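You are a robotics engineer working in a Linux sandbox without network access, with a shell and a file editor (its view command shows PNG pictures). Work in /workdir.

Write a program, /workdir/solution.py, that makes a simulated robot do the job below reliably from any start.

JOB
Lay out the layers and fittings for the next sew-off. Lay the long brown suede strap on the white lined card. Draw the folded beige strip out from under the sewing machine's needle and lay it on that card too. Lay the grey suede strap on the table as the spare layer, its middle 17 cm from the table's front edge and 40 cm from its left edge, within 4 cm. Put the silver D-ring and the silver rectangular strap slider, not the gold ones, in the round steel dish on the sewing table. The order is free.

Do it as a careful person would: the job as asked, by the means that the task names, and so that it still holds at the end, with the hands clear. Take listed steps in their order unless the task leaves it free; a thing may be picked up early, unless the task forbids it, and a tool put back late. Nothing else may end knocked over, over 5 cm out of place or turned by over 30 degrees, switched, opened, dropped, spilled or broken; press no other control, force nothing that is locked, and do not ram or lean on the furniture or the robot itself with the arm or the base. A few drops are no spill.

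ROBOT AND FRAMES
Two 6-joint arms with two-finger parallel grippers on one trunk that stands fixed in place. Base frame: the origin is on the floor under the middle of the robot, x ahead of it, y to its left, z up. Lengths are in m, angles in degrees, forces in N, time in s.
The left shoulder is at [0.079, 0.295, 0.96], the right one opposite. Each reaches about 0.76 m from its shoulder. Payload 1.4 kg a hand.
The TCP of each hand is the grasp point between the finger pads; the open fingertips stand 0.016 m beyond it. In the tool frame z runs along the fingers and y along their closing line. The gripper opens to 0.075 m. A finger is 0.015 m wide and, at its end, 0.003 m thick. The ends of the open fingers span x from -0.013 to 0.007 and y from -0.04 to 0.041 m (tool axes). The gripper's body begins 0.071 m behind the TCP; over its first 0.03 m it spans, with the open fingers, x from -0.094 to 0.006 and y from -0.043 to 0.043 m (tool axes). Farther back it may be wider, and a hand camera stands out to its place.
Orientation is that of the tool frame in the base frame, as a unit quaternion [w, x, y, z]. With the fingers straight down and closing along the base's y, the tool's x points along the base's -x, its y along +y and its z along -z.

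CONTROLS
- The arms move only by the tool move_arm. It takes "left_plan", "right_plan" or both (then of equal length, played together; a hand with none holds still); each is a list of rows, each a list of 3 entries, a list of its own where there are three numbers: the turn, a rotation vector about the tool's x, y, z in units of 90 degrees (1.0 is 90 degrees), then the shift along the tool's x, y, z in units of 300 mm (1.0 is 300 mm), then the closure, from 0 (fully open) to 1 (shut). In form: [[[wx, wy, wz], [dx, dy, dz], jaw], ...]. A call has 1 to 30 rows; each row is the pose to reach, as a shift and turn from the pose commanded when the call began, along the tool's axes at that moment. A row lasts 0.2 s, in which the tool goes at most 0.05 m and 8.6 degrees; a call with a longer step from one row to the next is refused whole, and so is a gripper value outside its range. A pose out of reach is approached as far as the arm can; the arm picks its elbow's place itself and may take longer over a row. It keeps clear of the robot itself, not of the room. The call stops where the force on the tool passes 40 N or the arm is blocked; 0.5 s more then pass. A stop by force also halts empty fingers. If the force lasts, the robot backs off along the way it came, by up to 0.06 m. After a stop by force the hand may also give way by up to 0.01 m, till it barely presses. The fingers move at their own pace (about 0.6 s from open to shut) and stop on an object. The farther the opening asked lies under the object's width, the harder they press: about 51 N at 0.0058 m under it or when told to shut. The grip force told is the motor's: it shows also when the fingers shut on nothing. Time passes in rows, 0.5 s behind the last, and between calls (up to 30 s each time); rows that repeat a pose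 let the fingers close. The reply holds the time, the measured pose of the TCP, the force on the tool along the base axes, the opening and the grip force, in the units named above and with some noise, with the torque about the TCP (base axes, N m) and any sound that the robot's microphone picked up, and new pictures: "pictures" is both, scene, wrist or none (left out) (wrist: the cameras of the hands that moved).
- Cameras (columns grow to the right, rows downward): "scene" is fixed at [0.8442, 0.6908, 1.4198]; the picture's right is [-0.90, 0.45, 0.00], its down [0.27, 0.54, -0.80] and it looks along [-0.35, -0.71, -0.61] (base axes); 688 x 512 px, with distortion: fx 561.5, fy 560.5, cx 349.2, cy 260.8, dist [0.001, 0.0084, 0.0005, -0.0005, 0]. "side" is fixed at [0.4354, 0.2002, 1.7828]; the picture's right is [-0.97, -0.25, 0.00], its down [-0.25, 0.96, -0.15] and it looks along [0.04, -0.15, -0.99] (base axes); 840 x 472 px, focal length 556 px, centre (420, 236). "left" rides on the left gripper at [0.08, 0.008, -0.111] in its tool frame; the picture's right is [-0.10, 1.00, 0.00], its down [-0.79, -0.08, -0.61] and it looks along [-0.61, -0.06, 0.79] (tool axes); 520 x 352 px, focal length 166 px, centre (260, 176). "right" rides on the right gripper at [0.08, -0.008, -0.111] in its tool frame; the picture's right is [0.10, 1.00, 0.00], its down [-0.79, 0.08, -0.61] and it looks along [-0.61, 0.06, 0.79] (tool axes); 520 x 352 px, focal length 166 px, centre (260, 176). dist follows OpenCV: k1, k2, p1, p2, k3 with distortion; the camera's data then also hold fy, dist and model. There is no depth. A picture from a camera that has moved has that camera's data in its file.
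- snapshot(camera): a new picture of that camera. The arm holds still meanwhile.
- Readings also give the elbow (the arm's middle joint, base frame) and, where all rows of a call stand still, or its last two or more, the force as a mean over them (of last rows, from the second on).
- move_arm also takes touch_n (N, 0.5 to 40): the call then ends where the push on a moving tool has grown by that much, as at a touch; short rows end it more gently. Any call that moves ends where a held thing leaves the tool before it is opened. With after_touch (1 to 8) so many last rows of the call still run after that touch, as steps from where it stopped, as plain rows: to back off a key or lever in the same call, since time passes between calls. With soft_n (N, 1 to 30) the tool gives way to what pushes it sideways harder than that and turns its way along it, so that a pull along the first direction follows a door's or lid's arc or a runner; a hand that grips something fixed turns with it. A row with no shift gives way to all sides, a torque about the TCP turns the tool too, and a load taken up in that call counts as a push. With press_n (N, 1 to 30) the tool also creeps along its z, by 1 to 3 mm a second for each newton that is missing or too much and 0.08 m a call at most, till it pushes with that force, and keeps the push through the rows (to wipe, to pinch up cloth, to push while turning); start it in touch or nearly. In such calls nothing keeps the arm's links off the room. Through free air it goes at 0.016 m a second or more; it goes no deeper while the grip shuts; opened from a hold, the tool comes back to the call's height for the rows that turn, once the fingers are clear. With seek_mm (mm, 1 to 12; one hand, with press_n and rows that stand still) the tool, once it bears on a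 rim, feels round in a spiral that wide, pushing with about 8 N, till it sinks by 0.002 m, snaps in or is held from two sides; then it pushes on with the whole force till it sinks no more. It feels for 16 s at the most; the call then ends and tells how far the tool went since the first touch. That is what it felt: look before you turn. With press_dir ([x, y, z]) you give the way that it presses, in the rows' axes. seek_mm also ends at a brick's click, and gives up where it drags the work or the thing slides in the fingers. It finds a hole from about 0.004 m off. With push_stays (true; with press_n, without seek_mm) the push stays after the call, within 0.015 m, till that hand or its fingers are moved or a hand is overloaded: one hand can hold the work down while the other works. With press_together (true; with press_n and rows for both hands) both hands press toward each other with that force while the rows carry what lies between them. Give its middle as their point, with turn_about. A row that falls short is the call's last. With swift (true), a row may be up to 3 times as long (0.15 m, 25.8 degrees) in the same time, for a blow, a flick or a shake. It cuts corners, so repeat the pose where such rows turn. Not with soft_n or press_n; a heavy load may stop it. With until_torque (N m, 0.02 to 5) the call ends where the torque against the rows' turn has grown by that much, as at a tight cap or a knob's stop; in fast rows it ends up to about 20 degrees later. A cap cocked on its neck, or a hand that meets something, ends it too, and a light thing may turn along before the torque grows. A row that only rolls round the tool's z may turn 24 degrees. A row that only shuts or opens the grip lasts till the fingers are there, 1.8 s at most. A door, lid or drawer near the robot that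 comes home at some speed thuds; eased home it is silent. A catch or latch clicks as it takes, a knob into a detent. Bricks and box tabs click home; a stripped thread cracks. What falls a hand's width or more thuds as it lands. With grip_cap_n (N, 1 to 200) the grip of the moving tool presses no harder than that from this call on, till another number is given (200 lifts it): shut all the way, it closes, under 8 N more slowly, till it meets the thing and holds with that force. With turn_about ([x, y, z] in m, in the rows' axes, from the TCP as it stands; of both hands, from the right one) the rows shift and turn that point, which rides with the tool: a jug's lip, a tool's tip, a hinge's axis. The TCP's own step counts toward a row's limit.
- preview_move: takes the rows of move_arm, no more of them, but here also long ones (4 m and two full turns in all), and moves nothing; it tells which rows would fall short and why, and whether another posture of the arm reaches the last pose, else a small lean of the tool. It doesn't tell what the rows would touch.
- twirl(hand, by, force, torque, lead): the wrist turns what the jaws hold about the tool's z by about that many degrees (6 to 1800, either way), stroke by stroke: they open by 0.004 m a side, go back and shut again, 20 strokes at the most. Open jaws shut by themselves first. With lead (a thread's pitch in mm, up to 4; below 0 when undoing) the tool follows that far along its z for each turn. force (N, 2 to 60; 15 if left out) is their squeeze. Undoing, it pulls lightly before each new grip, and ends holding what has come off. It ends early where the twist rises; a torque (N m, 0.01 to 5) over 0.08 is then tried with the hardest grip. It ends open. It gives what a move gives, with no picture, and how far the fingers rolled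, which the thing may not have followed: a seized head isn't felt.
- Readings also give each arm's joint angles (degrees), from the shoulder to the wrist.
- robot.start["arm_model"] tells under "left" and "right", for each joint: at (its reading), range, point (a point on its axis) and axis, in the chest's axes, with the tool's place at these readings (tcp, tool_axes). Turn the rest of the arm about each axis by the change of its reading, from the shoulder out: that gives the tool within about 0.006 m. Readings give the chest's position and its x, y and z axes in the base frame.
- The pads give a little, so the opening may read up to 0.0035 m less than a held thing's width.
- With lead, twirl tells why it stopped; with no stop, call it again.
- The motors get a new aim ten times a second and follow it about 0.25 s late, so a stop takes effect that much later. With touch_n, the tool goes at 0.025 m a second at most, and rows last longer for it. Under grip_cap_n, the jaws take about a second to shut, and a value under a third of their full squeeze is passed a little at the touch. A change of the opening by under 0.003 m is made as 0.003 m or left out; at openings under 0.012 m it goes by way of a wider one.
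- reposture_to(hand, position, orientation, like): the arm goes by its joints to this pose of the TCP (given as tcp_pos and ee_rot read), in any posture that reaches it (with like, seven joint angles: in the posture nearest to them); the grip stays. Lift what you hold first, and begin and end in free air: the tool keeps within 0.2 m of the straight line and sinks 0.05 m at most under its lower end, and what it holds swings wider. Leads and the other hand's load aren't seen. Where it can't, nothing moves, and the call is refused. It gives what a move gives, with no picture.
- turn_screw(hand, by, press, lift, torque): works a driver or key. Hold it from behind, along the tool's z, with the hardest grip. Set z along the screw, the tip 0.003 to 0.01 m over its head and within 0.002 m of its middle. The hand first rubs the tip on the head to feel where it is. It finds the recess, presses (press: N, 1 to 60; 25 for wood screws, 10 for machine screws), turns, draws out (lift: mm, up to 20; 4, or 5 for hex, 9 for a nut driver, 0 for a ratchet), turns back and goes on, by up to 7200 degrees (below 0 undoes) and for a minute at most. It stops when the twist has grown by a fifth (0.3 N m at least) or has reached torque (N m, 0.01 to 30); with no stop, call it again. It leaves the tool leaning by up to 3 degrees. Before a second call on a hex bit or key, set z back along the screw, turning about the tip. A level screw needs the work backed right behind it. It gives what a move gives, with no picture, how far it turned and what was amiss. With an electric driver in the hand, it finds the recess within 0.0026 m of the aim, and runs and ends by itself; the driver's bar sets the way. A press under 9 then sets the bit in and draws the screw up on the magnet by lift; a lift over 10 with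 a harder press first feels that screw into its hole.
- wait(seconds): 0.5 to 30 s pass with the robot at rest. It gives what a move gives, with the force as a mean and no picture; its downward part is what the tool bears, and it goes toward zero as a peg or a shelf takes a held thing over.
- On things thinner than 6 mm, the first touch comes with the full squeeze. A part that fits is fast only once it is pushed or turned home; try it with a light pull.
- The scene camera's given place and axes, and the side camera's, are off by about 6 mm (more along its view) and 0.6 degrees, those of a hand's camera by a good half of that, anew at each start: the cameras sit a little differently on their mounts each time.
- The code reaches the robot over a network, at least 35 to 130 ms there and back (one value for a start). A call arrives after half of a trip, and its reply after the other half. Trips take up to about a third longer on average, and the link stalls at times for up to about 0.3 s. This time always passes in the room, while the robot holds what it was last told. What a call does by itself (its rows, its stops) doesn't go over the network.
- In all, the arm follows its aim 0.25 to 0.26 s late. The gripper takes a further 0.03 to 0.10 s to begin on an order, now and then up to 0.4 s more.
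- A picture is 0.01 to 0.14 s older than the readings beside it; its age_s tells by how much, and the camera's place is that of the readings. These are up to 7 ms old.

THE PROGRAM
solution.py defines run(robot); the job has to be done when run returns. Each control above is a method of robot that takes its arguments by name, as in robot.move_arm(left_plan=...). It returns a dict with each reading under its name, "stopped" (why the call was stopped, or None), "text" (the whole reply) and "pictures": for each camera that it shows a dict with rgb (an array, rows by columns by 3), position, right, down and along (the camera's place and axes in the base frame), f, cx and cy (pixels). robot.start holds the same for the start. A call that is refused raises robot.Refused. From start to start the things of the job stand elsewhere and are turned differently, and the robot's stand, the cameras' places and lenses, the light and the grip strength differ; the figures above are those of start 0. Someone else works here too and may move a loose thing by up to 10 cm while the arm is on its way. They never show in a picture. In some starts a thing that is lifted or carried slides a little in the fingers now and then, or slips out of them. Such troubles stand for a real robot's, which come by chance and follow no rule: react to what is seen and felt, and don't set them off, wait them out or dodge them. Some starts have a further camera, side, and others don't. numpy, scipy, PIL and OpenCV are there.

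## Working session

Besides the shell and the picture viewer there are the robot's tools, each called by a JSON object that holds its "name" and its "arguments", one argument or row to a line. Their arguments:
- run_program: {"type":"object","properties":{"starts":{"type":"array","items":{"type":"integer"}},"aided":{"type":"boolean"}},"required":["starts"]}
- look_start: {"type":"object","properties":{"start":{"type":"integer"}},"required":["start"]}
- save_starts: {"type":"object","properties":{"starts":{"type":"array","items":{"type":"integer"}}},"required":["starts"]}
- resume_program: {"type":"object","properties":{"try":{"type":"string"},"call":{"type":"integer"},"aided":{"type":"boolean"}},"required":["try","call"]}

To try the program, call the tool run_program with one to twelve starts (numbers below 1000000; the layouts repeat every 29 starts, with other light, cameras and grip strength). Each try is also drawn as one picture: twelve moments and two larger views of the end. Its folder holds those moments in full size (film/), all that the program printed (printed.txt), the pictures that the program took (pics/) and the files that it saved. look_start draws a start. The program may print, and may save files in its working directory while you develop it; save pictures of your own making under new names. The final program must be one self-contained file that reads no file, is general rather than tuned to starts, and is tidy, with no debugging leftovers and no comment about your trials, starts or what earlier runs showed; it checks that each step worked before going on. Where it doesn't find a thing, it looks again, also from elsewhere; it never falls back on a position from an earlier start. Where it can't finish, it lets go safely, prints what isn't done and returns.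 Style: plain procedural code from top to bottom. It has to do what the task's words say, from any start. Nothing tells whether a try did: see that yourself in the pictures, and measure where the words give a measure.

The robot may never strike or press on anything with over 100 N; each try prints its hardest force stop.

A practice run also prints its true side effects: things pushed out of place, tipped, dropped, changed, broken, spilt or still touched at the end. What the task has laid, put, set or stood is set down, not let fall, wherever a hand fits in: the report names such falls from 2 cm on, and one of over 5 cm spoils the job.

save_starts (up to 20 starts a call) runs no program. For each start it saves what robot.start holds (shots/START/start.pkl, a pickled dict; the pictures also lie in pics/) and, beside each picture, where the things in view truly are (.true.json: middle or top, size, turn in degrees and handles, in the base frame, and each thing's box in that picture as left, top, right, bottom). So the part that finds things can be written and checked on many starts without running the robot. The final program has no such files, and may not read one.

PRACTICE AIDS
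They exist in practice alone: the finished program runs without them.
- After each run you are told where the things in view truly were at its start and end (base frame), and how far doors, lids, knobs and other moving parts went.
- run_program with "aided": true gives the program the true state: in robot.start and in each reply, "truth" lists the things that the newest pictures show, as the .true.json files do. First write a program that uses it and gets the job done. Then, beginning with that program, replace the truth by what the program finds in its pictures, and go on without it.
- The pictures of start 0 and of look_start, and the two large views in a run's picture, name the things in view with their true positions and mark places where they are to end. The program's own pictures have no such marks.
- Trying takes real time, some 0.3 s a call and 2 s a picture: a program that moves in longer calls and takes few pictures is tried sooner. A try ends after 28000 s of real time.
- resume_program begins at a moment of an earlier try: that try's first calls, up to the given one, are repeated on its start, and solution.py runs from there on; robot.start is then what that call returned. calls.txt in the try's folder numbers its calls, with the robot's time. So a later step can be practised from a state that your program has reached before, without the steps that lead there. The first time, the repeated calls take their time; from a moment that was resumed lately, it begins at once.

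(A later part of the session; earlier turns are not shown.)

View /tmp/v304.png

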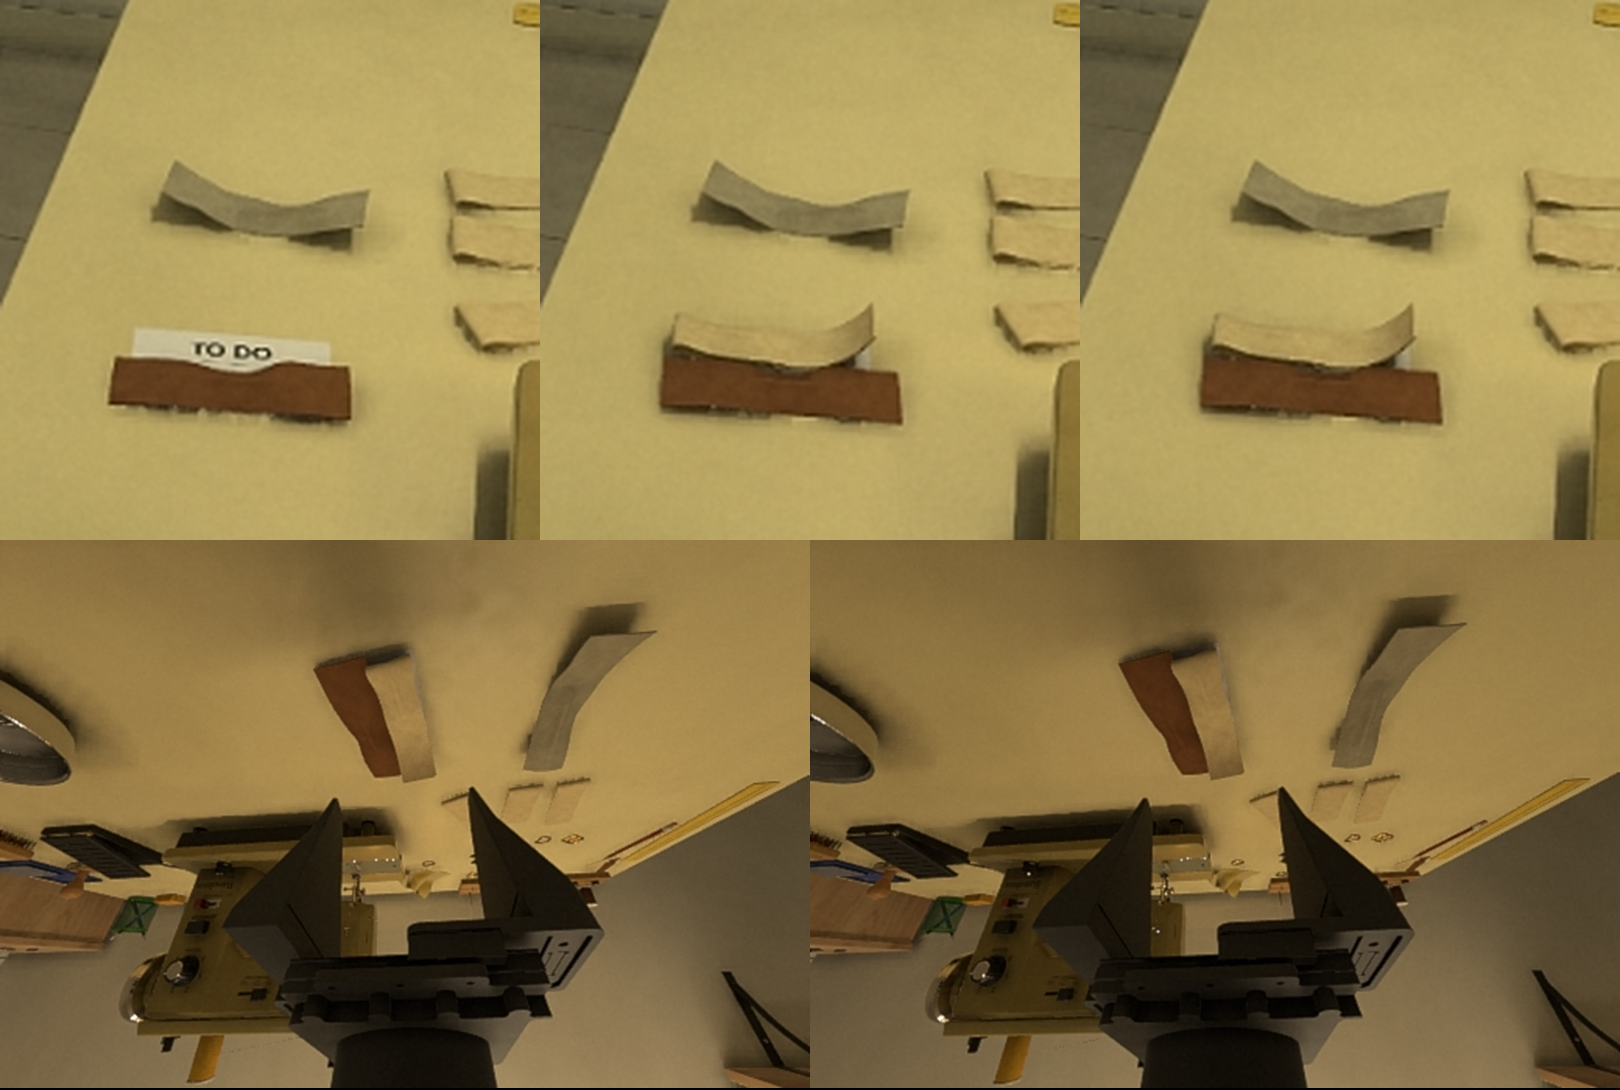

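{"name": "run_program", "arguments": {
  "starts": [310,311,312,313,314,315,316,317,318,319]
}}

```text
start 310: the program ran to its end; ended at 346 s after 232 calls; force stops 0; side effects: none; picture: runs/045_start310/film.png
truly, at the start (base frame, m): suede strap middle [0.45, 0.21, 0.761], its own corners [[0.374, 0.227, 0.763], [0.377, 0.182, 0.761], [0.526, 0.193, 0.761], [0.523, 0.238, 0.763]], 100% lying open; job card middle [0.423, 0.059, 0.76], turned 35.0 degrees; folded suede strip middle [0.702, -0.05, 0.83], its own corners [[0.757, -0.031, 0.859], [0.757, -0.069, 0.859], [0.755, -0.069, 0.861], [0.755, -0.032, 0.861]], 45% lying open; suede strap middle [0.431, 0.399, 0.761], its own corners [[0.358, 0.427, 0.763], [0.354, 0.382, 0.761], [0.503, 0.37, 0.761], [0.507, 0.415, 0.763]], 100% lying open; sewing table front top [0.41, -0.15, 0.76], turned -90.0 degrees; D-ring middle [0.323, -0.094, 0.762], turned 63.0 degrees; fittings dish middle [0.436, -0.348, 0.781], turned 51.0 degrees; strap slider middle [0.532, -0.094, 0.762], turned -118.0 degrees; zigzag slider middle [0.651, -0.15, 1.001], slid to 0.0 (shut 0.0, open 0.036); thread tension dial middle [0.66, -0.088, 0.926], turned to -0.0 degrees (shut 0.0, open 240.0); stitch length dial middle [0.652, -0.272, 0.972], turned to 200.0 degrees (shut 0.0, open 250.0); thread take-up lever middle [0.683, -0.057, 0.997], turned to 0.0 degrees (shut -25.0, open 60.0); reverse button middle [0.655, -0.272, 0.917], slid to -0.0 (shut 0.0, open 0.007); drop feed knob middle [0.643, -0.255, 0.832], turned to 0.0 degrees (shut 0.0, open 90.0); power switch middle [0.655, -0.282, 0.882], slid to 0.02 (shut 0.0, open 0.02); bobbin winder latch middle [0.679, -0.274, 1.051], slid to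 0.0 (shut 0.0, open 0.008)
truly, at the end (base frame, m): suede strap middle [0.428, 0.041, 0.767], its own corners [[0.352, 0.029, 0.761], [0.371, -0.011, 0.761], [0.505, 0.054, 0.768], [0.485, 0.094, 0.77]], 100% lying open; job card middle [0.43, 0.052, 0.76], turned 37.0 degrees; folded suede strip middle [0.415, 0.063, 0.777], its own corners [[0.449, 0.113, 0.795], [0.468, 0.083, 0.806], [0.464, 0.089, 0.809], [0.444, 0.117, 0.795]], 45% lying open; suede strap middle [0.445, 0.213, 0.767], its own corners [[0.372, 0.237, 0.761], [0.371, 0.192, 0.761], [0.519, 0.189, 0.77], [0.52, 0.234, 0.77]], 100% lying open; sewing table front top [0.41, -0.15, 0.76], turned -90.0 degrees; D-ring middle [0.436, -0.327, 0.776], turned 59.0 degrees; fittings dish middle [0.436, -0.348, 0.781], turned 51.0 degrees; strap slider middle [0.437, -0.372, 0.776], turned -119.0 degrees; stitch length dial middle [0.652, -0.272, 0.972], turned to 200.0 degrees (shut 0.0, open 250.0); reverse button middle [0.655, -0.272, 0.917], slid to -0.0 (shut 0.0, open 0.007); hand wheel middle [0.7, -0.343, 0.99], turned to -0.1 degrees (shut 0.0, open 360.0); suede brush middle [0.6, -0.65, 0.776], turned -10.0 degrees; power switch middle [0.655, -0.282, 0.882], slid to 0.02 (shut 0.0, open 0.02); speed pedal middle [0.658, -0.51, 0.793], turned to -0.0 degrees (shut 0.0, open 10.0); bobbin winder latch middle [0.679, -0.274, 1.051], slid to 0.0 (shut 0.0, open 0.008); foot control middle [0.66, -0.51, 0.771], turned -90.0 degrees
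truly, parts that move: zigzag slider slides from 0 (shut) to 36 (open) mm: 0 at the start, 0 to 0 on the way, 0 at the end; thread tension dial turns from 0 (shut) to 240 (open) degrees: -0 at the start, -0 to -0 on the way, 0 at the end; stitch length dial turns from 0 (shut) to 250 (open) degrees: 200 at the start, 200 to 200 on the way, 200 at the end; thread take-up lever turns from -25 (shut) to 60 (open) degrees: 0 at the start, 0 to 0.1 on the way, 0.1 at the end; reverse button slides from 0 (shut) to 7 (open) mm: -0 at the start, -0 to -0 on the way, -0 at the end; drop feed knob turns from 0 (shut) to 90 (open) degrees: 0 at the start, 0 to 0 on the way, 0 at the end; power switch slides from 0 (shut) to 20 (open) mm: 20 at the start, 20 to 20 on the way, 20 at the end; bobbin winder latch slides from 0 (shut) to 8 (open) mm: 0 at the start, 0 to 0 on the way, 0 at the end
All is laid out.

start 311: the program ran to its end; ended at 407 s after 258 calls; force stops 0; side effects: none; picture: runs/045_start311/film.png
truly, at the start (base frame, m): suede strap middle [0.55, 0.21, 0.761], its own corners [[0.474, 0.227, 0.763], [0.477, 0.182, 0.761], [0.626, 0.193, 0.761], [0.623, 0.238, 0.763]], 100% lying open; job card middle [0.477, -0.046, 0.76], turned -22.0 degrees; folded suede strip middle [0.802, -0.05, 0.83], its own corners [[0.857, -0.031, 0.859], [0.857, -0.069, 0.859], [0.855, -0.069, 0.861], [0.855, -0.032, 0.861]], 45% lying open; suede strap middle [0.531, 0.399, 0.761], its own corners [[0.458, 0.427, 0.763], [0.454, 0.382, 0.761], [0.603, 0.37, 0.761], [0.607, 0.415, 0.763]], 100% lying open; sewing table front top [0.51, -0.15, 0.76], turned -90.0 degrees; D-ring middle [0.489, -0.23, 0.762], turned 123.0 degrees; fittings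 dish middle [0.509, -0.392, 0.781], turned -40.0 degrees; strap slider middle [0.527, -0.129, 0.762], turned 150.0 degrees; stitch length dial middle [0.752, -0.272, 0.972], turned to 200.0 degrees (shut 0.0, open 250.0); zigzag slider middle [0.751, -0.15, 1.001], slid to 0.0 (shut 0.0, open 0.036); reverse button middle [0.755, -0.272, 0.917], slid to -0.0 (shut 0.0, open 0.007); power switch middle [0.755, -0.282, 0.882], slid to 0.02 (shut 0.0, open 0.02); drop feed knob middle [0.743, -0.255, 0.832], turned to 0.0 degrees (shut 0.0, open 90.0)
truly, at the end (base frame, m): suede strap middle [0.476, -0.065, 0.767], its own corners [[0.411, -0.023, 0.767], [0.398, -0.066, 0.764], [0.542, -0.106, 0.762], [0.553, -0.063, 0.765]], 100% lying open; job card middle [0.479, -0.046, 0.76], turned -22.0 degrees; folded suede strip middle [0.489, -0.034, 0.773], its own corners [[0.547, -0.032, 0.8], [0.532, -0.066, 0.806], [0.526, -0.074, 0.808], [0.543, -0.041, 0.808]], 46% lying open; suede strap middle [0.55, 0.21, 0.764], its own corners [[0.476, 0.233, 0.764], [0.476, 0.188, 0.764], [0.625, 0.188, 0.764], [0.625, 0.233, 0.763]], 100% lying open; sewing table front top [0.51, -0.15, 0.76], turned -90.0 degrees; D-ring middle [0.549, -0.452, 0.776], turned 110.0 degrees; fittings dish middle [0.545, -0.474, 0.781], turned -38.0 degrees; strap slider middle [0.549, -0.496, 0.776], turned 60.0 degrees
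truly, parts that move: stitch length dial turns from 0 (shut) to 250 (open) degrees: 200 at the start, 200 to 200 on the way, 200 at the end; zigzag slider slides from 0 (shut) to 36 (open) mm: 0 at the start, 0 to 0 on the way, 0 at the end; reverse button slides from 0 (shut) to 7 (open) mm: -0 at the start, -0 to -0 on the way, -0 at the end; power switch slides from 0 (shut) to 20 (open) mm: 20 at the start, 20 to 20 on the way, 20 at the end; drop feed knob turns from 0 (shut) to 90 (open) degrees: 0 at the start, 0 to 0 on the way, 0 at the end; leather clip jaw turns from 0 (shut) to 28 (open) degrees: -0 at the start, -0 to -0 on the way, -0 at the end; slide plate slides from 0 (shut) to 50 (open) mm: 0 at the start, 0 to 0 on the way, 0 at the end; thread tension dial turns from 0 (shut) to 240 (open) degrees: -0 at the start, -0 to -0 on the way, 0 at the end
Mishap: the fingers missed the beige strip.
All is laid out.

start 312: the program ran to its end; ended at 355 s after 230 calls; force stops 0; side effects: none; picture: runs/045_start312/film.png
truly, at the start (base frame, m): suede strap middle [0.5, 0.21, 0.761], its own corners [[0.424, 0.227, 0.763], [0.427, 0.182, 0.761], [0.576, 0.193, 0.761], [0.573, 0.238, 0.763]], 100% lying open; job card middle [0.542, 0.077, 0.76], turned 78.0 degrees; folded suede strip middle [0.752, -0.05, 0.83], its own corners [[0.807, -0.031, 0.859], [0.807, -0.069, 0.859], [0.805, -0.069, 0.861], [0.805, -0.032, 0.861]], 45% lying open; suede strap middle [0.481, 0.399, 0.761], its own corners [[0.408, 0.427, 0.763], [0.404, 0.382, 0.761], [0.553, 0.37, 0.761], [0.557, 0.415, 0.763]], 100% lying open; sewing table front top [0.46, -0.15, 0.76], turned -90.0 degrees; D-ring middle [0.412, -0.009, 0.762], turned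 66.0 degrees; fittings dish middle [0.491, -0.399, 0.781], turned -167.0 degrees; strap slider middle [0.575, -0.25, 0.762], turned 24.0 degrees; zigzag slider middle [0.701, -0.15, 1.001], slid to 0.0 (shut 0.0, open 0.036); stitch length dial middle [0.702, -0.272, 0.972], turned to 200.0 degrees (shut 0.0, open 250.0); thread tension dial middle [0.71, -0.088, 0.926], turned to -0.0 degrees (shut 0.0, open 240.0); reverse button middle [0.705, -0.272, 0.917], slid to -0.0 (shut 0.0, open 0.007)
truly, at the end (base frame, m): suede strap middle [0.554, 0.077, 0.767], its own corners [[0.52, 0.008, 0.761], [0.564, 0.0, 0.761], [0.589, 0.147, 0.767], [0.545, 0.154, 0.769]], 100% lying open; job card middle [0.543, 0.078, 0.76], turned 78.0 degrees; folded suede strip middle [0.526, 0.08, 0.773], its own corners [[0.516, 0.139, 0.798], [0.551, 0.13, 0.806], [0.55, 0.129, 0.806], [0.514, 0.137, 0.798]], 45% lying open; suede strap middle [0.497, 0.216, 0.766], its own corners [[0.423, 0.237, 0.761], [0.423, 0.192, 0.761], [0.572, 0.193, 0.77], [0.572, 0.238, 0.769]], 100% lying open; sewing table front top [0.46, -0.15, 0.76], turned -90.0 degrees; D-ring middle [0.488, -0.375, 0.776], turned 68.0 degrees; fittings dish middle [0.491, -0.399, 0.781], turned -167.0 degrees; strap slider middle [0.491, -0.42, 0.776], turned 20.0 degrees; stitch length dial middle [0.702, -0.272, 0.972], turned to 200.0 degrees (shut 0.0, open 250.0)
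truly, parts that move: zigzag slider slides from 0 (shut) to 36 (open) mm: 0 at the start, 0 to 0 on the way, 0 at the end; stitch length dial turns from 0 (shut) to 250 (open) degrees: 200 at the start, 200 to 200 on the way, 200 at the end; thread tension dial turns from 0 (shut) to 240 (open) degrees: -0 at the start, -0 to -0 on the way, 0 at the end; reverse button slides from 0 (shut) to 7 (open) mm: -0 at the start, -0 to -0 on the way, -0 at the end; leather clip jaw turns from 0 (shut) to 28 (open) degrees: -0 at the start, -0 to -0 on the way, -0 at the end; slide plate slides from 0 (shut) to 50 (open) mm: 0 at the start, 0 to 0 on the way, 0 at the end; leather clip jaw turns from 0 (shut) to 28 (open) degrees: -0 at the start, -0 to -0 on the way, -0 at the end; leather clip jaw turns from 0 (shut) to 28 (open) degrees: -0 at the start, -0 to -0 on the way, -0 at the end
All is laid out.

start 313: the program ran to its end; ended at 410 s after 262 calls; force stops 0; side effects: none; picture: runs/045_start313/film.png
truly, at the start (base frame, m): suede strap middle [0.5, 0.26, 0.761], its own corners [[0.424, 0.277, 0.763], [0.427, 0.232, 0.761], [0.576, 0.243, 0.761], [0.573, 0.288, 0.763]], 100% lying open; job card middle [0.456, 0.129, 0.76], turned -19.0 degrees; folded suede strip middle [0.752, 0.001, 0.83], its own corners [[0.807, 0.019, 0.859], [0.807, -0.018, 0.859], [0.805, -0.019, 0.861], [0.805, 0.019, 0.861]], 45% lying open; suede strap middle [0.48, 0.449, 0.761], its own corners [[0.408, 0.477, 0.763], [0.404, 0.432, 0.761], [0.553, 0.421, 0.761], [0.557, 0.465, 0.763]], 100% lying open; sewing table front top [0.46, -0.1, 0.76], turned -90.0 degrees; D-ring middle [0.555, 0.102, 0.762], turned -165.0 degrees; fittings dish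 middle [0.459, -0.104, 0.781], turned -45.0 degrees; strap slider middle [0.472, 0.04, 0.762], turned 115.0 degrees; doubled suede offcut middle [0.673, 0.275, 0.762], its own corners [[0.729, 0.302, 0.761], [0.733, 0.258, 0.761], [0.724, 0.259, 0.762], [0.719, 0.303, 0.762]], 55% lying open; zigzag slider middle [0.701, -0.1, 1.001], slid to 0.0 (shut 0.0, open 0.036); doubled suede offcut middle [0.689, 0.199, 0.762], its own corners [[0.735, 0.248, 0.761], [0.754, 0.211, 0.761], [0.749, 0.205, 0.762], [0.73, 0.243, 0.762]], 55% lying open; thread tension dial middle [0.71, -0.038, 0.926], turned to -0.0 degrees (shut 0.0, open 240.0); doubled suede offcut middle [0.678, 0.345, 0.762], its own corners [[0.74, 0.382, 0.761], [0.75, 0.343, 0.761], [0.739, 0.337, 0.762], [0.731, 0.376, 0.762]], 56% lying open
truly, at the end (base frame, m): suede strap middle [0.451, 0.115, 0.766], its own corners [[0.39, 0.163, 0.762], [0.373, 0.121, 0.761], [0.513, 0.068, 0.766], [0.528, 0.11, 0.77]], 100% lying open; job card middle [0.457, 0.129, 0.76], turned -20.0 degrees; folded suede strip middle [0.461, 0.142, 0.773], its own corners [[0.52, 0.145, 0.798], [0.507, 0.111, 0.806], [0.506, 0.113, 0.806], [0.519, 0.147, 0.798]], 44% lying open; suede strap middle [0.498, 0.263, 0.766], its own corners [[0.423, 0.284, 0.762], [0.424, 0.239, 0.764], [0.572, 0.241, 0.766], [0.572, 0.286, 0.768]], 100% lying open; sewing table front top [0.46, -0.1, 0.76], turned -90.0 degrees; D-ring middle [0.462, -0.081, 0.776], turned 153.0 degrees; fittings dish middle [0.459, -0.104, 0.781], turned -44.0 degrees; strap slider middle [0.466, -0.124, 0.776], turned 110.0 degrees; suede brush middle [0.65, -0.6, 0.776], turned -10.0 degrees
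truly, parts that move: zigzag slider slides from 0 (shut) to 36 (open) mm: 0 at the start, 0 to 0 on the way, 0 at the end; thread tension dial turns from 0 (shut) to 240 (open) degrees: -0 at the start, -0 to -0 on the way, 0 at the end; slide plate slides from 0 (shut) to 50 (open) mm: 0 at the start, 0 to 0 on the way, 0 at the end; leather clip jaw turns from 0 (shut) to 28 (open) degrees: -0 at the start, -0 to -0 on the way, -0 at the end; needle bar slides from -24 (shut) to 10 (open) mm: -0 at the start, -0 to -0 on the way, -0 at the end; presser foot thumb screw turns from 0 (shut) to 90 (open) degrees: 0 at the start, 0 to 0 on the way, 0 at the end; presser foot slides from 0 (shut) to 12 (open) mm: 11.4 at the start, 11.4 to 11.7 on the way, 11.7 at the end; foot pressure knob turns from 0 (shut) to 180 (open) degrees: 90 at the start, 90 to 90 on the way, 90 at the end
Mishap: the fingers missed the strap slider.
All is laid out.

start 314: the program ran to its end; ended at 359 s after 237 calls; force stops 0; side effects: none; picture: runs/045_start314/film.png
truly, at the start (base frame, m): suede strap middle [0.55, 0.21, 0.761], its own corners [[0.474, 0.227, 0.763], [0.477, 0.182, 0.761], [0.626, 0.193, 0.761], [0.623, 0.238, 0.763]], 100% lying open; job card middle [0.509, 0.089, 0.76], turned 158.0 degrees; folded suede strip middle [0.802, -0.05, 0.83], its own corners [[0.857, -0.031, 0.859], [0.857, -0.069, 0.859], [0.855, -0.069, 0.861], [0.855, -0.032, 0.861]], 45% lying open; suede strap middle [0.531, 0.399, 0.761], its own corners [[0.458, 0.427, 0.763], [0.454, 0.382, 0.761], [0.603, 0.37, 0.761], [0.607, 0.415, 0.763]], 100% lying open; sewing table front top [0.51, -0.15, 0.76], turned -90.0 degrees; D-ring middle [0.406, -0.15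, 0.762], turned 93.0 degrees; fittings dish middle [0.539, -0.303, 0.781], turned -146.0 degrees; strap slider middle [0.526, -0.056, 0.762], turned 17.0 degrees; zigzag slider middle [0.751, -0.15, 1.001], slid to 0.0 (shut 0.0, open 0.036)
truly, at the end (base frame, m): suede strap middle [0.499, 0.072, 0.767], its own corners [[0.434, 0.115, 0.761], [0.421, 0.072, 0.761], [0.564, 0.031, 0.766], [0.576, 0.074, 0.77]], 100% lying open; job card middle [0.509, 0.089, 0.76], turned 159.0 degrees; folded suede strip middle [0.525, 0.109, 0.774], its own corners [[0.582, 0.117, 0.798], [0.576, 0.08, 0.798], [0.573, 0.086, 0.81], [0.579, 0.123, 0.807]], 45% lying open; suede strap middle [0.549, 0.212, 0.765], its own corners [[0.474, 0.234, 0.762], [0.475, 0.189, 0.762], [0.623, 0.19, 0.768], [0.623, 0.235, 0.767]], 100% lying open; sewing table front top [0.51, -0.15, 0.76], turned -90.0 degrees; D-ring middle [0.532, -0.279, 0.776], turned 81.0 degrees; fittings dish middle [0.539, -0.303, 0.781], turned -146.0 degrees; strap slider middle [0.536, -0.325, 0.776], turned 21.0 degrees
truly, parts that move: zigzag slider slides from 0 (shut) to 36 (open) mm: 0 at the start, 0 to 0 on the way, 0 at the end; leather clip jaw turns from 0 (shut) to 28 (open) degrees: -0 at the start, -0 to -0 on the way, -0 at the end; slide plate slides from 0 (shut) to 50 (open) mm: 0 at the start, 0 to 0 on the way, 0 at the end; leather clip jaw turns from 0 (shut) to 28 (open) degrees: -0 at the start, -0 to -0 on the way, -0 at the end; leather clip jaw turns from 0 (shut) to 28 (open) degrees: -0 at the start, -0 to -0 on the way, -0 at the end; thread tension dial turns from 0 (shut) to 240 (open) degrees: -0 at the start, -0 to -0 on the way, 0 at the end; presser foot thumb screw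 turns from 0 (shut) to 90 (open) degrees: 0 at the start, 0 to 0 on the way, 0 at the end; presser foot slides from 0 (shut) to 12 (open) mm: 11.4 at the start, 11.4 to 11.7 on the way, 11.7 at the end
All is laid out.

start 315: the program ran to its end; ended at 360 s after 233 calls; force stops 0; side effects: none; picture: runs/045_start315/film.png
truly, at the start (base frame, m): suede strap middle [0.5, 0.26, 0.761], its own corners [[0.424, 0.277, 0.763], [0.427, 0.232, 0.761], [0.576, 0.243, 0.761], [0.573, 0.288, 0.763]], 100% lying open; job card middle [0.572, 0.083, 0.76], turned -22.0 degrees; folded suede strip middle [0.752, 0.0, 0.83], its own corners [[0.807, 0.019, 0.859], [0.807, -0.019, 0.859], [0.805, -0.019, 0.861], [0.805, 0.018, 0.861]], 45% lying open; suede strap middle [0.481, 0.449, 0.761], its own corners [[0.408, 0.477, 0.763], [0.404, 0.432, 0.761], [0.553, 0.42, 0.761], [0.557, 0.465, 0.763]], 100% lying open; sewing table front top [0.46, -0.1, 0.76], turned -90.0 degrees; D-ring middle [0.442, 0.111, 0.762], turned 90.0 degrees; fittings dish middle [0.472, -0.105, 0.781], turned 138.0 degrees; strap slider middle [0.403, 0.067, 0.762], turned -167.0 degrees; doubled suede offcut middle [0.673, 0.275, 0.762], its own corners [[0.729, 0.302, 0.761], [0.733, 0.258, 0.761], [0.724, 0.259, 0.762], [0.719, 0.303, 0.762]], 55% lying open; doubled suede offcut middle [0.689, 0.199, 0.762], its own corners [[0.735, 0.248, 0.761], [0.754, 0.211, 0.761], [0.749, 0.205, 0.762], [0.73, 0.243, 0.762]], 55% lying open; doubled suede offcut middle [0.678, 0.345, 0.762], its own corners [[0.74, 0.382, 0.761], [0.75, 0.343, 0.761], [0.739, 0.337, 0.762], [0.731, 0.376, 0.762]], 56% lying open; zigzag slider middle [0.701, -0.1, 1.001], slid to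 0.0 (shut 0.0, open 0.036)
truly, at the end (base frame, m): suede strap middle [0.565, 0.064, 0.767], its own corners [[0.496, 0.098, 0.767], [0.488, 0.054, 0.765], [0.636, 0.032, 0.762], [0.642, 0.077, 0.765]], 100% lying open; job card middle [0.573, 0.082, 0.76], turned -22.0 degrees; folded suede strip middle [0.574, 0.099, 0.772], its own corners [[0.632, 0.101, 0.799], [0.618, 0.067, 0.805], [0.617, 0.068, 0.807], [0.631, 0.102, 0.8]], 44% lying open; suede strap middle [0.496, 0.261, 0.767], its own corners [[0.421, 0.282, 0.763], [0.422, 0.237, 0.761], [0.571, 0.24, 0.77], [0.57, 0.284, 0.769]], 100% lying open; sewing table front top [0.46, -0.1, 0.76], turned -90.0 degrees; D-ring middle [0.474, -0.085, 0.776], turned 101.0 degrees; fittings dish middle [0.472, -0.105, 0.781], turned 138.0 degrees; strap slider middle [0.465, -0.126, 0.776], turned -170.0 degrees; suede brush middle [0.65, -0.6, 0.776], turned -10.0 degrees
truly, parts that move: zigzag slider slides from 0 (shut) to 36 (open) mm: 0 at the start, 0 to 0 on the way, 0 at the end; slide plate slides from 0 (shut) to 50 (open) mm: 0 at the start, 0 to 0 on the way, 0 at the end; leather clip jaw turns from 0 (shut) to 28 (open) degrees: -0 at the start, -0 to -0 on the way, -0 at the end; thread tension dial turns from 0 (shut) to 240 (open) degrees: -0 at the start, -0 to -0 on the way, 0 at the end; presser foot thumb screw turns from 0 (shut) to 90 (open) degrees: 0 at the start, 0 to 0 on the way, 0 at the end; presser foot slides from 0 (shut) to 12 (open) mm: 11.4 at the start, 11.4 to 11.7 on the way, 11.7 at the end; thread take-up lever turns from -25 (shut) to 60 (open) degrees: 0 at the start, 0 to 0.1 on the way, 0.1 at the end; foot pressure knob turns from 0 (shut) to 180 (open)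 degrees: 90 at the start, 90 to 90 on the way, 90 at the end
All is laid out.

start 316: the program ran to its end; ended at 353 s after 228 calls; force stops 0; side effects: none; picture: runs/045_start316/film.png
truly, at the start (base frame, m): suede strap middle [0.5, 0.21, 0.761], its own corners [[0.424, 0.227, 0.763], [0.427, 0.182, 0.761], [0.576, 0.193, 0.761], [0.573, 0.238, 0.763]], 100% lying open; job card middle [0.561, 0.056, 0.76], turned 109.0 degrees; folded suede strip middle [0.752, -0.05, 0.83], its own corners [[0.807, -0.031, 0.859], [0.807, -0.069, 0.859], [0.805, -0.069, 0.861], [0.805, -0.032, 0.861]], 45% lying open; suede strap middle [0.481, 0.399, 0.761], its own corners [[0.408, 0.427, 0.763], [0.404, 0.382, 0.761], [0.553, 0.37, 0.761], [0.557, 0.415, 0.763]], 100% lying open; sewing table front top [0.46, -0.15, 0.76], turned -90.0 degrees; D-ring middle [0.393, -0.005, 0.762], turned 85.0 degrees; fittings dish middle [0.481, -0.255, 0.781], turned -35.0 degrees; strap slider middle [0.48, -0.112, 0.762], turned 102.0 degrees; zigzag slider middle [0.701, -0.15, 1.001], slid to 0.0 (shut 0.0, open 0.036); thread tension dial middle [0.71, -0.088, 0.926], turned to -0.0 degrees (shut 0.0, open 240.0); stitch length dial middle [0.702, -0.272, 0.972], turned to 200.0 degrees (shut 0.0, open 250.0); reverse button middle [0.705, -0.272, 0.917], slid to -0.0 (shut 0.0, open 0.007); drop feed knob middle [0.693, -0.255, 0.832], turned to 0.0 degrees (shut 0.0, open 90.0); power switch middle [0.705, -0.282, 0.882], slid to 0.02 (shut 0.0, open 0.02)
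truly, at the end (base frame, m): suede strap middle [0.587, 0.064, 0.764], its own corners [[0.586, 0.142, 0.762], [0.544, 0.128, 0.761], [0.589, -0.014, 0.765], [0.632, 0.0, 0.767]], 100% lying open; job card middle [0.562, 0.055, 0.76], turned 109.0 degrees; folded suede strip middle [0.559, 0.05, 0.772], its own corners [[0.591, -0.002, 0.798], [0.556, -0.013, 0.792], [0.555, -0.011, 0.793], [0.59, 0.0, 0.798]], 48% lying open; suede strap middle [0.49, 0.219, 0.767], its own corners [[0.416, 0.239, 0.764], [0.417, 0.194, 0.761], [0.565, 0.199, 0.769], [0.564, 0.244, 0.769]], 100% lying open; sewing table front top [0.46, -0.15, 0.76], turned -90.0 degrees; D-ring middle [0.474, -0.233, 0.776], turned 79.0 degrees; fittings dish middle [0.481, -0.255, 0.781], turned -35.0 degrees; strap slider middle [0.475, -0.279, 0.776], turned 100.0 degrees
truly, parts that move: zigzag slider slides from 0 (shut) to 36 (open) mm: 0 at the start, 0 to 0 on the way, 0 at the end; thread tension dial turns from 0 (shut) to 240 (open) degrees: -0 at the start, -0 to -0 on the way, 0 at the end; stitch length dial turns from 0 (shut) to 250 (open) degrees: 200 at the start, 200 to 200 on the way, 200 at the end; reverse button slides from 0 (shut) to 7 (open) mm: -0 at the start, -0 to -0 on the way, -0 at the end; drop feed knob turns from 0 (shut) to 90 (open) degrees: 0 at the start, 0 to 0 on the way, 0 at the end; power switch slides from 0 (shut) to 20 (open) mm: 20 at the start, 20 to 20 on the way, 20 at the end; leather clip jaw turns from 0 (shut) to 28 (open) degrees: -0 at the start, -0 to -0 on the way, -0 at the end; slide plate slides from 0 (shut) to 50 (open) mm: 0 at the start, 0 to 0 on the way, 0 at the end
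All is laid out.

start 317: the program ran to its end; ended at 343 s after 234 calls; force stops 0; side effects: none; picture: runs/045_start317/film.png
truly, at the start (base frame, m): suede strap middle [0.5, 0.21, 0.761], its own corners [[0.424, 0.227, 0.763], [0.427, 0.182, 0.761], [0.576, 0.193, 0.761], [0.573, 0.238, 0.763]], 100% lying open; job card middle [0.492, -0.056, 0.76], turned 146.0 degrees; folded suede strip middle [0.752, -0.05, 0.83], its own corners [[0.807, -0.031, 0.859], [0.807, -0.069, 0.859], [0.805, -0.069, 0.861], [0.805, -0.032, 0.861]], 45% lying open; suede strap middle [0.481, 0.399, 0.761], its own corners [[0.408, 0.427, 0.763], [0.404, 0.382, 0.761], [0.553, 0.37, 0.761], [0.557, 0.415, 0.763]], 100% lying open; sewing table front top [0.46, -0.15, 0.76], turned -90.0 degrees; D-ring middle [0.389, -0.16, 0.762], turned 153.0 degrees; fittings dish middle [0.452, -0.355, 0.781], turned -67.0 degrees; strap slider middle [0.532, -0.216, 0.762], turned 32.0 degrees; zigzag slider middle [0.701, -0.15, 1.001], slid to 0.0 (shut 0.0, open 0.036); stitch length dial middle [0.702, -0.272, 0.972], turned to 200.0 degrees (shut 0.0, open 250.0); doubled suede offcut middle [0.673, 0.225, 0.762], its own corners [[0.729, 0.252, 0.761], [0.733, 0.208, 0.761], [0.724, 0.209, 0.762], [0.719, 0.253, 0.762]], 55% lying open; doubled suede offcut middle [0.689, 0.149, 0.762], its own corners [[0.735, 0.198, 0.761], [0.754, 0.161, 0.761], [0.749, 0.155, 0.762], [0.73, 0.193, 0.762]], 55% lying open
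truly, at the end (base frame, m): suede strap middle [0.488, -0.064, 0.765], its own corners [[0.442, -0.001, 0.762], [0.415, -0.037, 0.761], [0.534, -0.127, 0.765], [0.561, -0.091, 0.769]], 100% lying open; job card middle [0.495, -0.055, 0.76], turned 146.0 degrees; folded suede strip middle [0.5, -0.041, 0.773], its own corners [[0.559, -0.052, 0.796], [0.538, -0.083, 0.802], [0.536, -0.084, 0.805], [0.557, -0.054, 0.799]], 45% lying open; suede strap middle [0.493, 0.214, 0.767], its own corners [[0.418, 0.234, 0.761], [0.419, 0.189, 0.761], [0.567, 0.192, 0.771], [0.567, 0.237, 0.769]], 99% lying open; sewing table front top [0.46, -0.15, 0.76], turned -90.0 degrees; D-ring middle [0.456, -0.331, 0.776], turned 150.0 degrees; fittings dish middle [0.452, -0.355, 0.781], turned -67.0 degrees; strap slider middle [0.45, -0.376, 0.776], turned 30.0 degrees; stitch length dial middle [0.702, -0.272, 0.972], turned to 200.0 degrees (shut 0.0, open 250.0)
truly, parts that move: zigzag slider slides from 0 (shut) to 36 (open) mm: 0 at the start, 0 to 0 on the way, 0 at the end; stitch length dial turns from 0 (shut) to 250 (open) degrees: 200 at the start, 200 to 200 on the way, 200 at the end; leather clip jaw turns from 0 (shut) to 28 (open) degrees: -0 at the start, -0 to -0 on the way, -0 at the end; slide plate slides from 0 (shut) to 50 (open) mm: 0 at the start, 0 to 0 on the way, 0 at the end; thread tension dial turns from 0 (shut) to 240 (open) degrees: -0 at the start, -0 to -0 on the way, 0 at the end; needle bar slides from -24 (shut) to 10 (open) mm: -0 at the start, -0 to -0 on the way, -0 at the end; presser foot thumb screw turns from 0 (shut) to 90 (open) degrees: 0 at the start, 0 to 0 on the way, 0 at the end; presser foot slides from 0 (shut) to 12 (open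) mm: 11.4 at the start, 11.4 to 11.7 on the way, 11.7 at the end
All is laid out.

start 318: the program ran to its end; ended at 386 s after 246 calls; force stops 0; side effects: none; picture: runs/045_start318/film.png
truly, at the start (base frame, m): suede strap middle [0.5, 0.21, 0.761], its own corners [[0.424, 0.227, 0.763], [0.427, 0.182, 0.761], [0.576, 0.193, 0.761], [0.573, 0.238, 0.763]], 100% lying open; job card middle [0.463, -0.003, 0.76], turned 112.0 degrees; folded suede strip middle [0.752, -0.05, 0.83], its own corners [[0.807, -0.031, 0.859], [0.807, -0.069, 0.859], [0.805, -0.069, 0.861], [0.805, -0.032, 0.861]], 45% lying open; suede strap middle [0.481, 0.399, 0.761], its own corners [[0.408, 0.427, 0.763], [0.404, 0.382, 0.761], [0.553, 0.37, 0.761], [0.557, 0.415, 0.763]], 100% lying open; sewing table front top [0.46, -0.15, 0.76], turned -90.0 degrees; D-ring middle [0.393, -0.187, 0.762], turned -67.0 degrees; fittings dish middle [0.512, -0.313, 0.781], turned -146.0 degrees; strap slider middle [0.394, -0.116, 0.762], turned 167.0 degrees; zigzag slider middle [0.701, -0.15, 1.001], slid to 0.0 (shut 0.0, open 0.036); stitch length dial middle [0.702, -0.272, 0.972], turned to 200.0 degrees (shut 0.0, open 250.0); thread tension dial middle [0.71, -0.088, 0.926], turned to -0.0 degrees (shut 0.0, open 240.0); reverse button middle [0.705, -0.272, 0.917], slid to -0.0 (shut 0.0, open 0.007); drop feed knob middle [0.693, -0.255, 0.832], turned to 0.0 degrees (shut 0.0, open 90.0); power switch middle [0.705, -0.282, 0.882], slid to 0.02 (shut 0.0, open 0.02)
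truly, at the end (base frame, m): suede strap middle [0.442, -0.006, 0.767], its own corners [[0.445, 0.072, 0.761], [0.401, 0.06, 0.761], [0.44, -0.083, 0.767], [0.483, -0.071, 0.77]], 99% lying open; job card middle [0.463, -0.002, 0.76], turned 112.0 degrees; folded suede strip middle [0.481, -0.003, 0.772], its own corners [[0.443, 0.048, 0.791], [0.477, 0.062, 0.786], [0.479, 0.062, 0.79], [0.444, 0.048, 0.793]], 46% lying open; suede strap middle [0.499, 0.213, 0.767], its own corners [[0.424, 0.234, 0.762], [0.426, 0.189, 0.761], [0.574, 0.193, 0.77], [0.573, 0.237, 0.769]], 98% lying open; sewing table front top [0.46, -0.15, 0.76], turned -90.0 degrees; D-ring middle [0.51, -0.29, 0.776], turned -70.0 degrees; fittings dish middle [0.512, -0.313, 0.781], turned -146.0 degrees; strap slider middle [0.505, -0.337, 0.776], turned -170.0 degrees
truly, parts that move: zigzag slider slides from 0 (shut) to 36 (open) mm: 0 at the start, 0 to 0 on the way, 0 at the end; stitch length dial turns from 0 (shut) to 250 (open) degrees: 200 at the start, 200 to 200 on the way, 200 at the end; thread tension dial turns from 0 (shut) to 240 (open) degrees: -0 at the start, -0 to -0 on the way, 0 at the end; reverse button slides from 0 (shut) to 7 (open) mm: -0 at the start, -0 to -0 on the way, -0 at the end; drop feed knob turns from 0 (shut) to 90 (open) degrees: 0 at the start, 0 to 0 on the way, 0 at the end; power switch slides from 0 (shut) to 20 (open) mm: 20 at the start, 20 to 20 on the way, 20 at the end; leather clip jaw turns from 0 (shut) to 28 (open) degrees: -0 at the start, -0 to -0 on the way, -0 at the end; slide plate slides from 0 (shut) to 50 (open) mm: 0 at the start, 0 to 0 on the way, 0 at the end
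All is laid out.

start 319: the program ran to its end; ended at 765 s after 436 calls; force stops 0; side effects: suede brown on the floor; picture: runs/045_start319/film.png
truly, at the start (base frame, m): suede strap middle [0.5, 0.21, 0.761], its own corners [[0.424, 0.227, 0.763], [0.427, 0.182, 0.761], [0.576, 0.193, 0.761], [0.573, 0.238, 0.763]], 100% lying open; job card middle [0.551, 0.086, 0.76], turned -1.0 degrees; folded suede strip middle [0.752, -0.05, 0.83], its own corners [[0.807, -0.031, 0.859], [0.807, -0.069, 0.859], [0.805, -0.069, 0.861], [0.805, -0.032, 0.861]], 45% lying open; suede strap middle [0.481, 0.399, 0.761], its own corners [[0.408, 0.427, 0.763], [0.404, 0.382, 0.761], [0.553, 0.37, 0.761], [0.557, 0.415, 0.763]], 100% lying open; sewing table front top [0.46, -0.15, 0.76], turned -90.0 degrees; D-ring middle [0.381, -0.021, 0.762], turned 131.0 degrees; fittings dish middle [0.466, -0.144, 0.781], turned 1.0 degrees; strap slider middle [0.467, 0.015, 0.762], turned 148.0 degrees; zigzag slider middle [0.701, -0.15, 1.001], slid to 0.0 (shut 0.0, open 0.036); thread tension dial middle [0.71, -0.088, 0.926], turned to -0.0 degrees (shut 0.0, open 240.0); doubled suede offcut middle [0.673, 0.225, 0.762], its own corners [[0.729, 0.252, 0.761], [0.733, 0.208, 0.761], [0.724, 0.209, 0.762], [0.719, 0.253, 0.762]], 55% lying open; stitch length dial middle [0.702, -0.272, 0.972], turned to 200.0 degrees (shut 0.0, open 250.0); doubled suede offcut middle [0.678, 0.295, 0.762], its own corners [[0.74, 0.332, 0.761], [0.75, 0.293, 0.761], [0.739, 0.287, 0.762], [0.731, 0.326, 0.762]], 56% lying open; doubled suede offcut middle [0.689, 0.149, 0.762], its own corners [[0.735, 0.198, 0.761], [0.754, 0.161, 0.761], [0.749, 0.155, 0.762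], [0.73, 0.193, 0.762]], 55% lying open; reverse button middle [0.705, -0.272, 0.917], slid to -0.0 (shut 0.0, open 0.007); drop feed knob middle [0.693, -0.255, 0.832], turned to 0.0 degrees (shut 0.0, open 90.0)
truly, at the end (base frame, m): suede strap middle [0.255, 0.514, 0.004], its own corners [[0.257, 0.592, 0.001], [0.3, 0.578, 0.004], [0.252, 0.436, 0.008], [0.21, 0.451, 0.001]], 100% lying open; job card middle [0.549, 0.086, 0.76], turned -1.0 degrees; folded suede strip middle [0.552, 0.078, 0.769], its own corners [[0.613, 0.097, 0.786], [0.613, 0.06, 0.786], [0.612, 0.058, 0.787], [0.613, 0.095, 0.787]], 46% lying open; suede strap middle [0.497, 0.213, 0.765], its own corners [[0.422, 0.236, 0.762], [0.422, 0.191, 0.762], [0.571, 0.19, 0.768], [0.571, 0.235, 0.768]], 100% lying open; sewing table front top [0.46, -0.15, 0.76], turned -90.0 degrees; D-ring middle [0.469, -0.12, 0.776], turned 126.0 degrees; fittings dish middle [0.466, -0.144, 0.781], turned 1.0 degrees; strap slider middle [0.467, -0.17, 0.776], turned 149.0 degrees; stitch length dial middle [0.702, -0.272, 0.972], turned to 200.0 degrees (shut 0.0, open 250.0)
truly, parts that move: zigzag slider slides from 0 (shut) to 36 (open) mm: 0 at the start, 0 to 0 on the way, 0 at the end; thread tension dial turns from 0 (shut) to 240 (open) degrees: -0 at the start, -0 to -0 on the way, 0 at the end; stitch length dial turns from 0 (shut) to 250 (open) degrees: 200 at the start, 200 to 200 on the way, 200 at the end; reverse button slides from 0 (shut) to 7 (open) mm: -0 at the start, -0 to -0 on the way, -0 at the end; drop feed knob turns from 0 (shut) to 90 (open) degrees: 0 at the start, 0 to 0 on the way, 0 at the end; leather clip jaw turns from 0 (shut) to 28 (open) degrees: -0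 at the start, -0 to -0 on the way, -0 at the end; slide plate slides from 0 (shut) to 50 (open) mm: 0 at the start, 0 to 0 on the way, 0 at the end; presser foot slides from 0 (shut) to 12 (open) mm: 11.4 at the start, 11.4 to 11.7 on the way, 11.7 at the end
Mishap: the brown strap can't be found.
Mishap: the brown strap can't be found.
Mishap: the brown strap can't be found.
Mishap: the brown strap can't be found.
Mishap: the brown strap can't be found.
Mishap: the brown strap can't be found.
Not done: brown strap.
```

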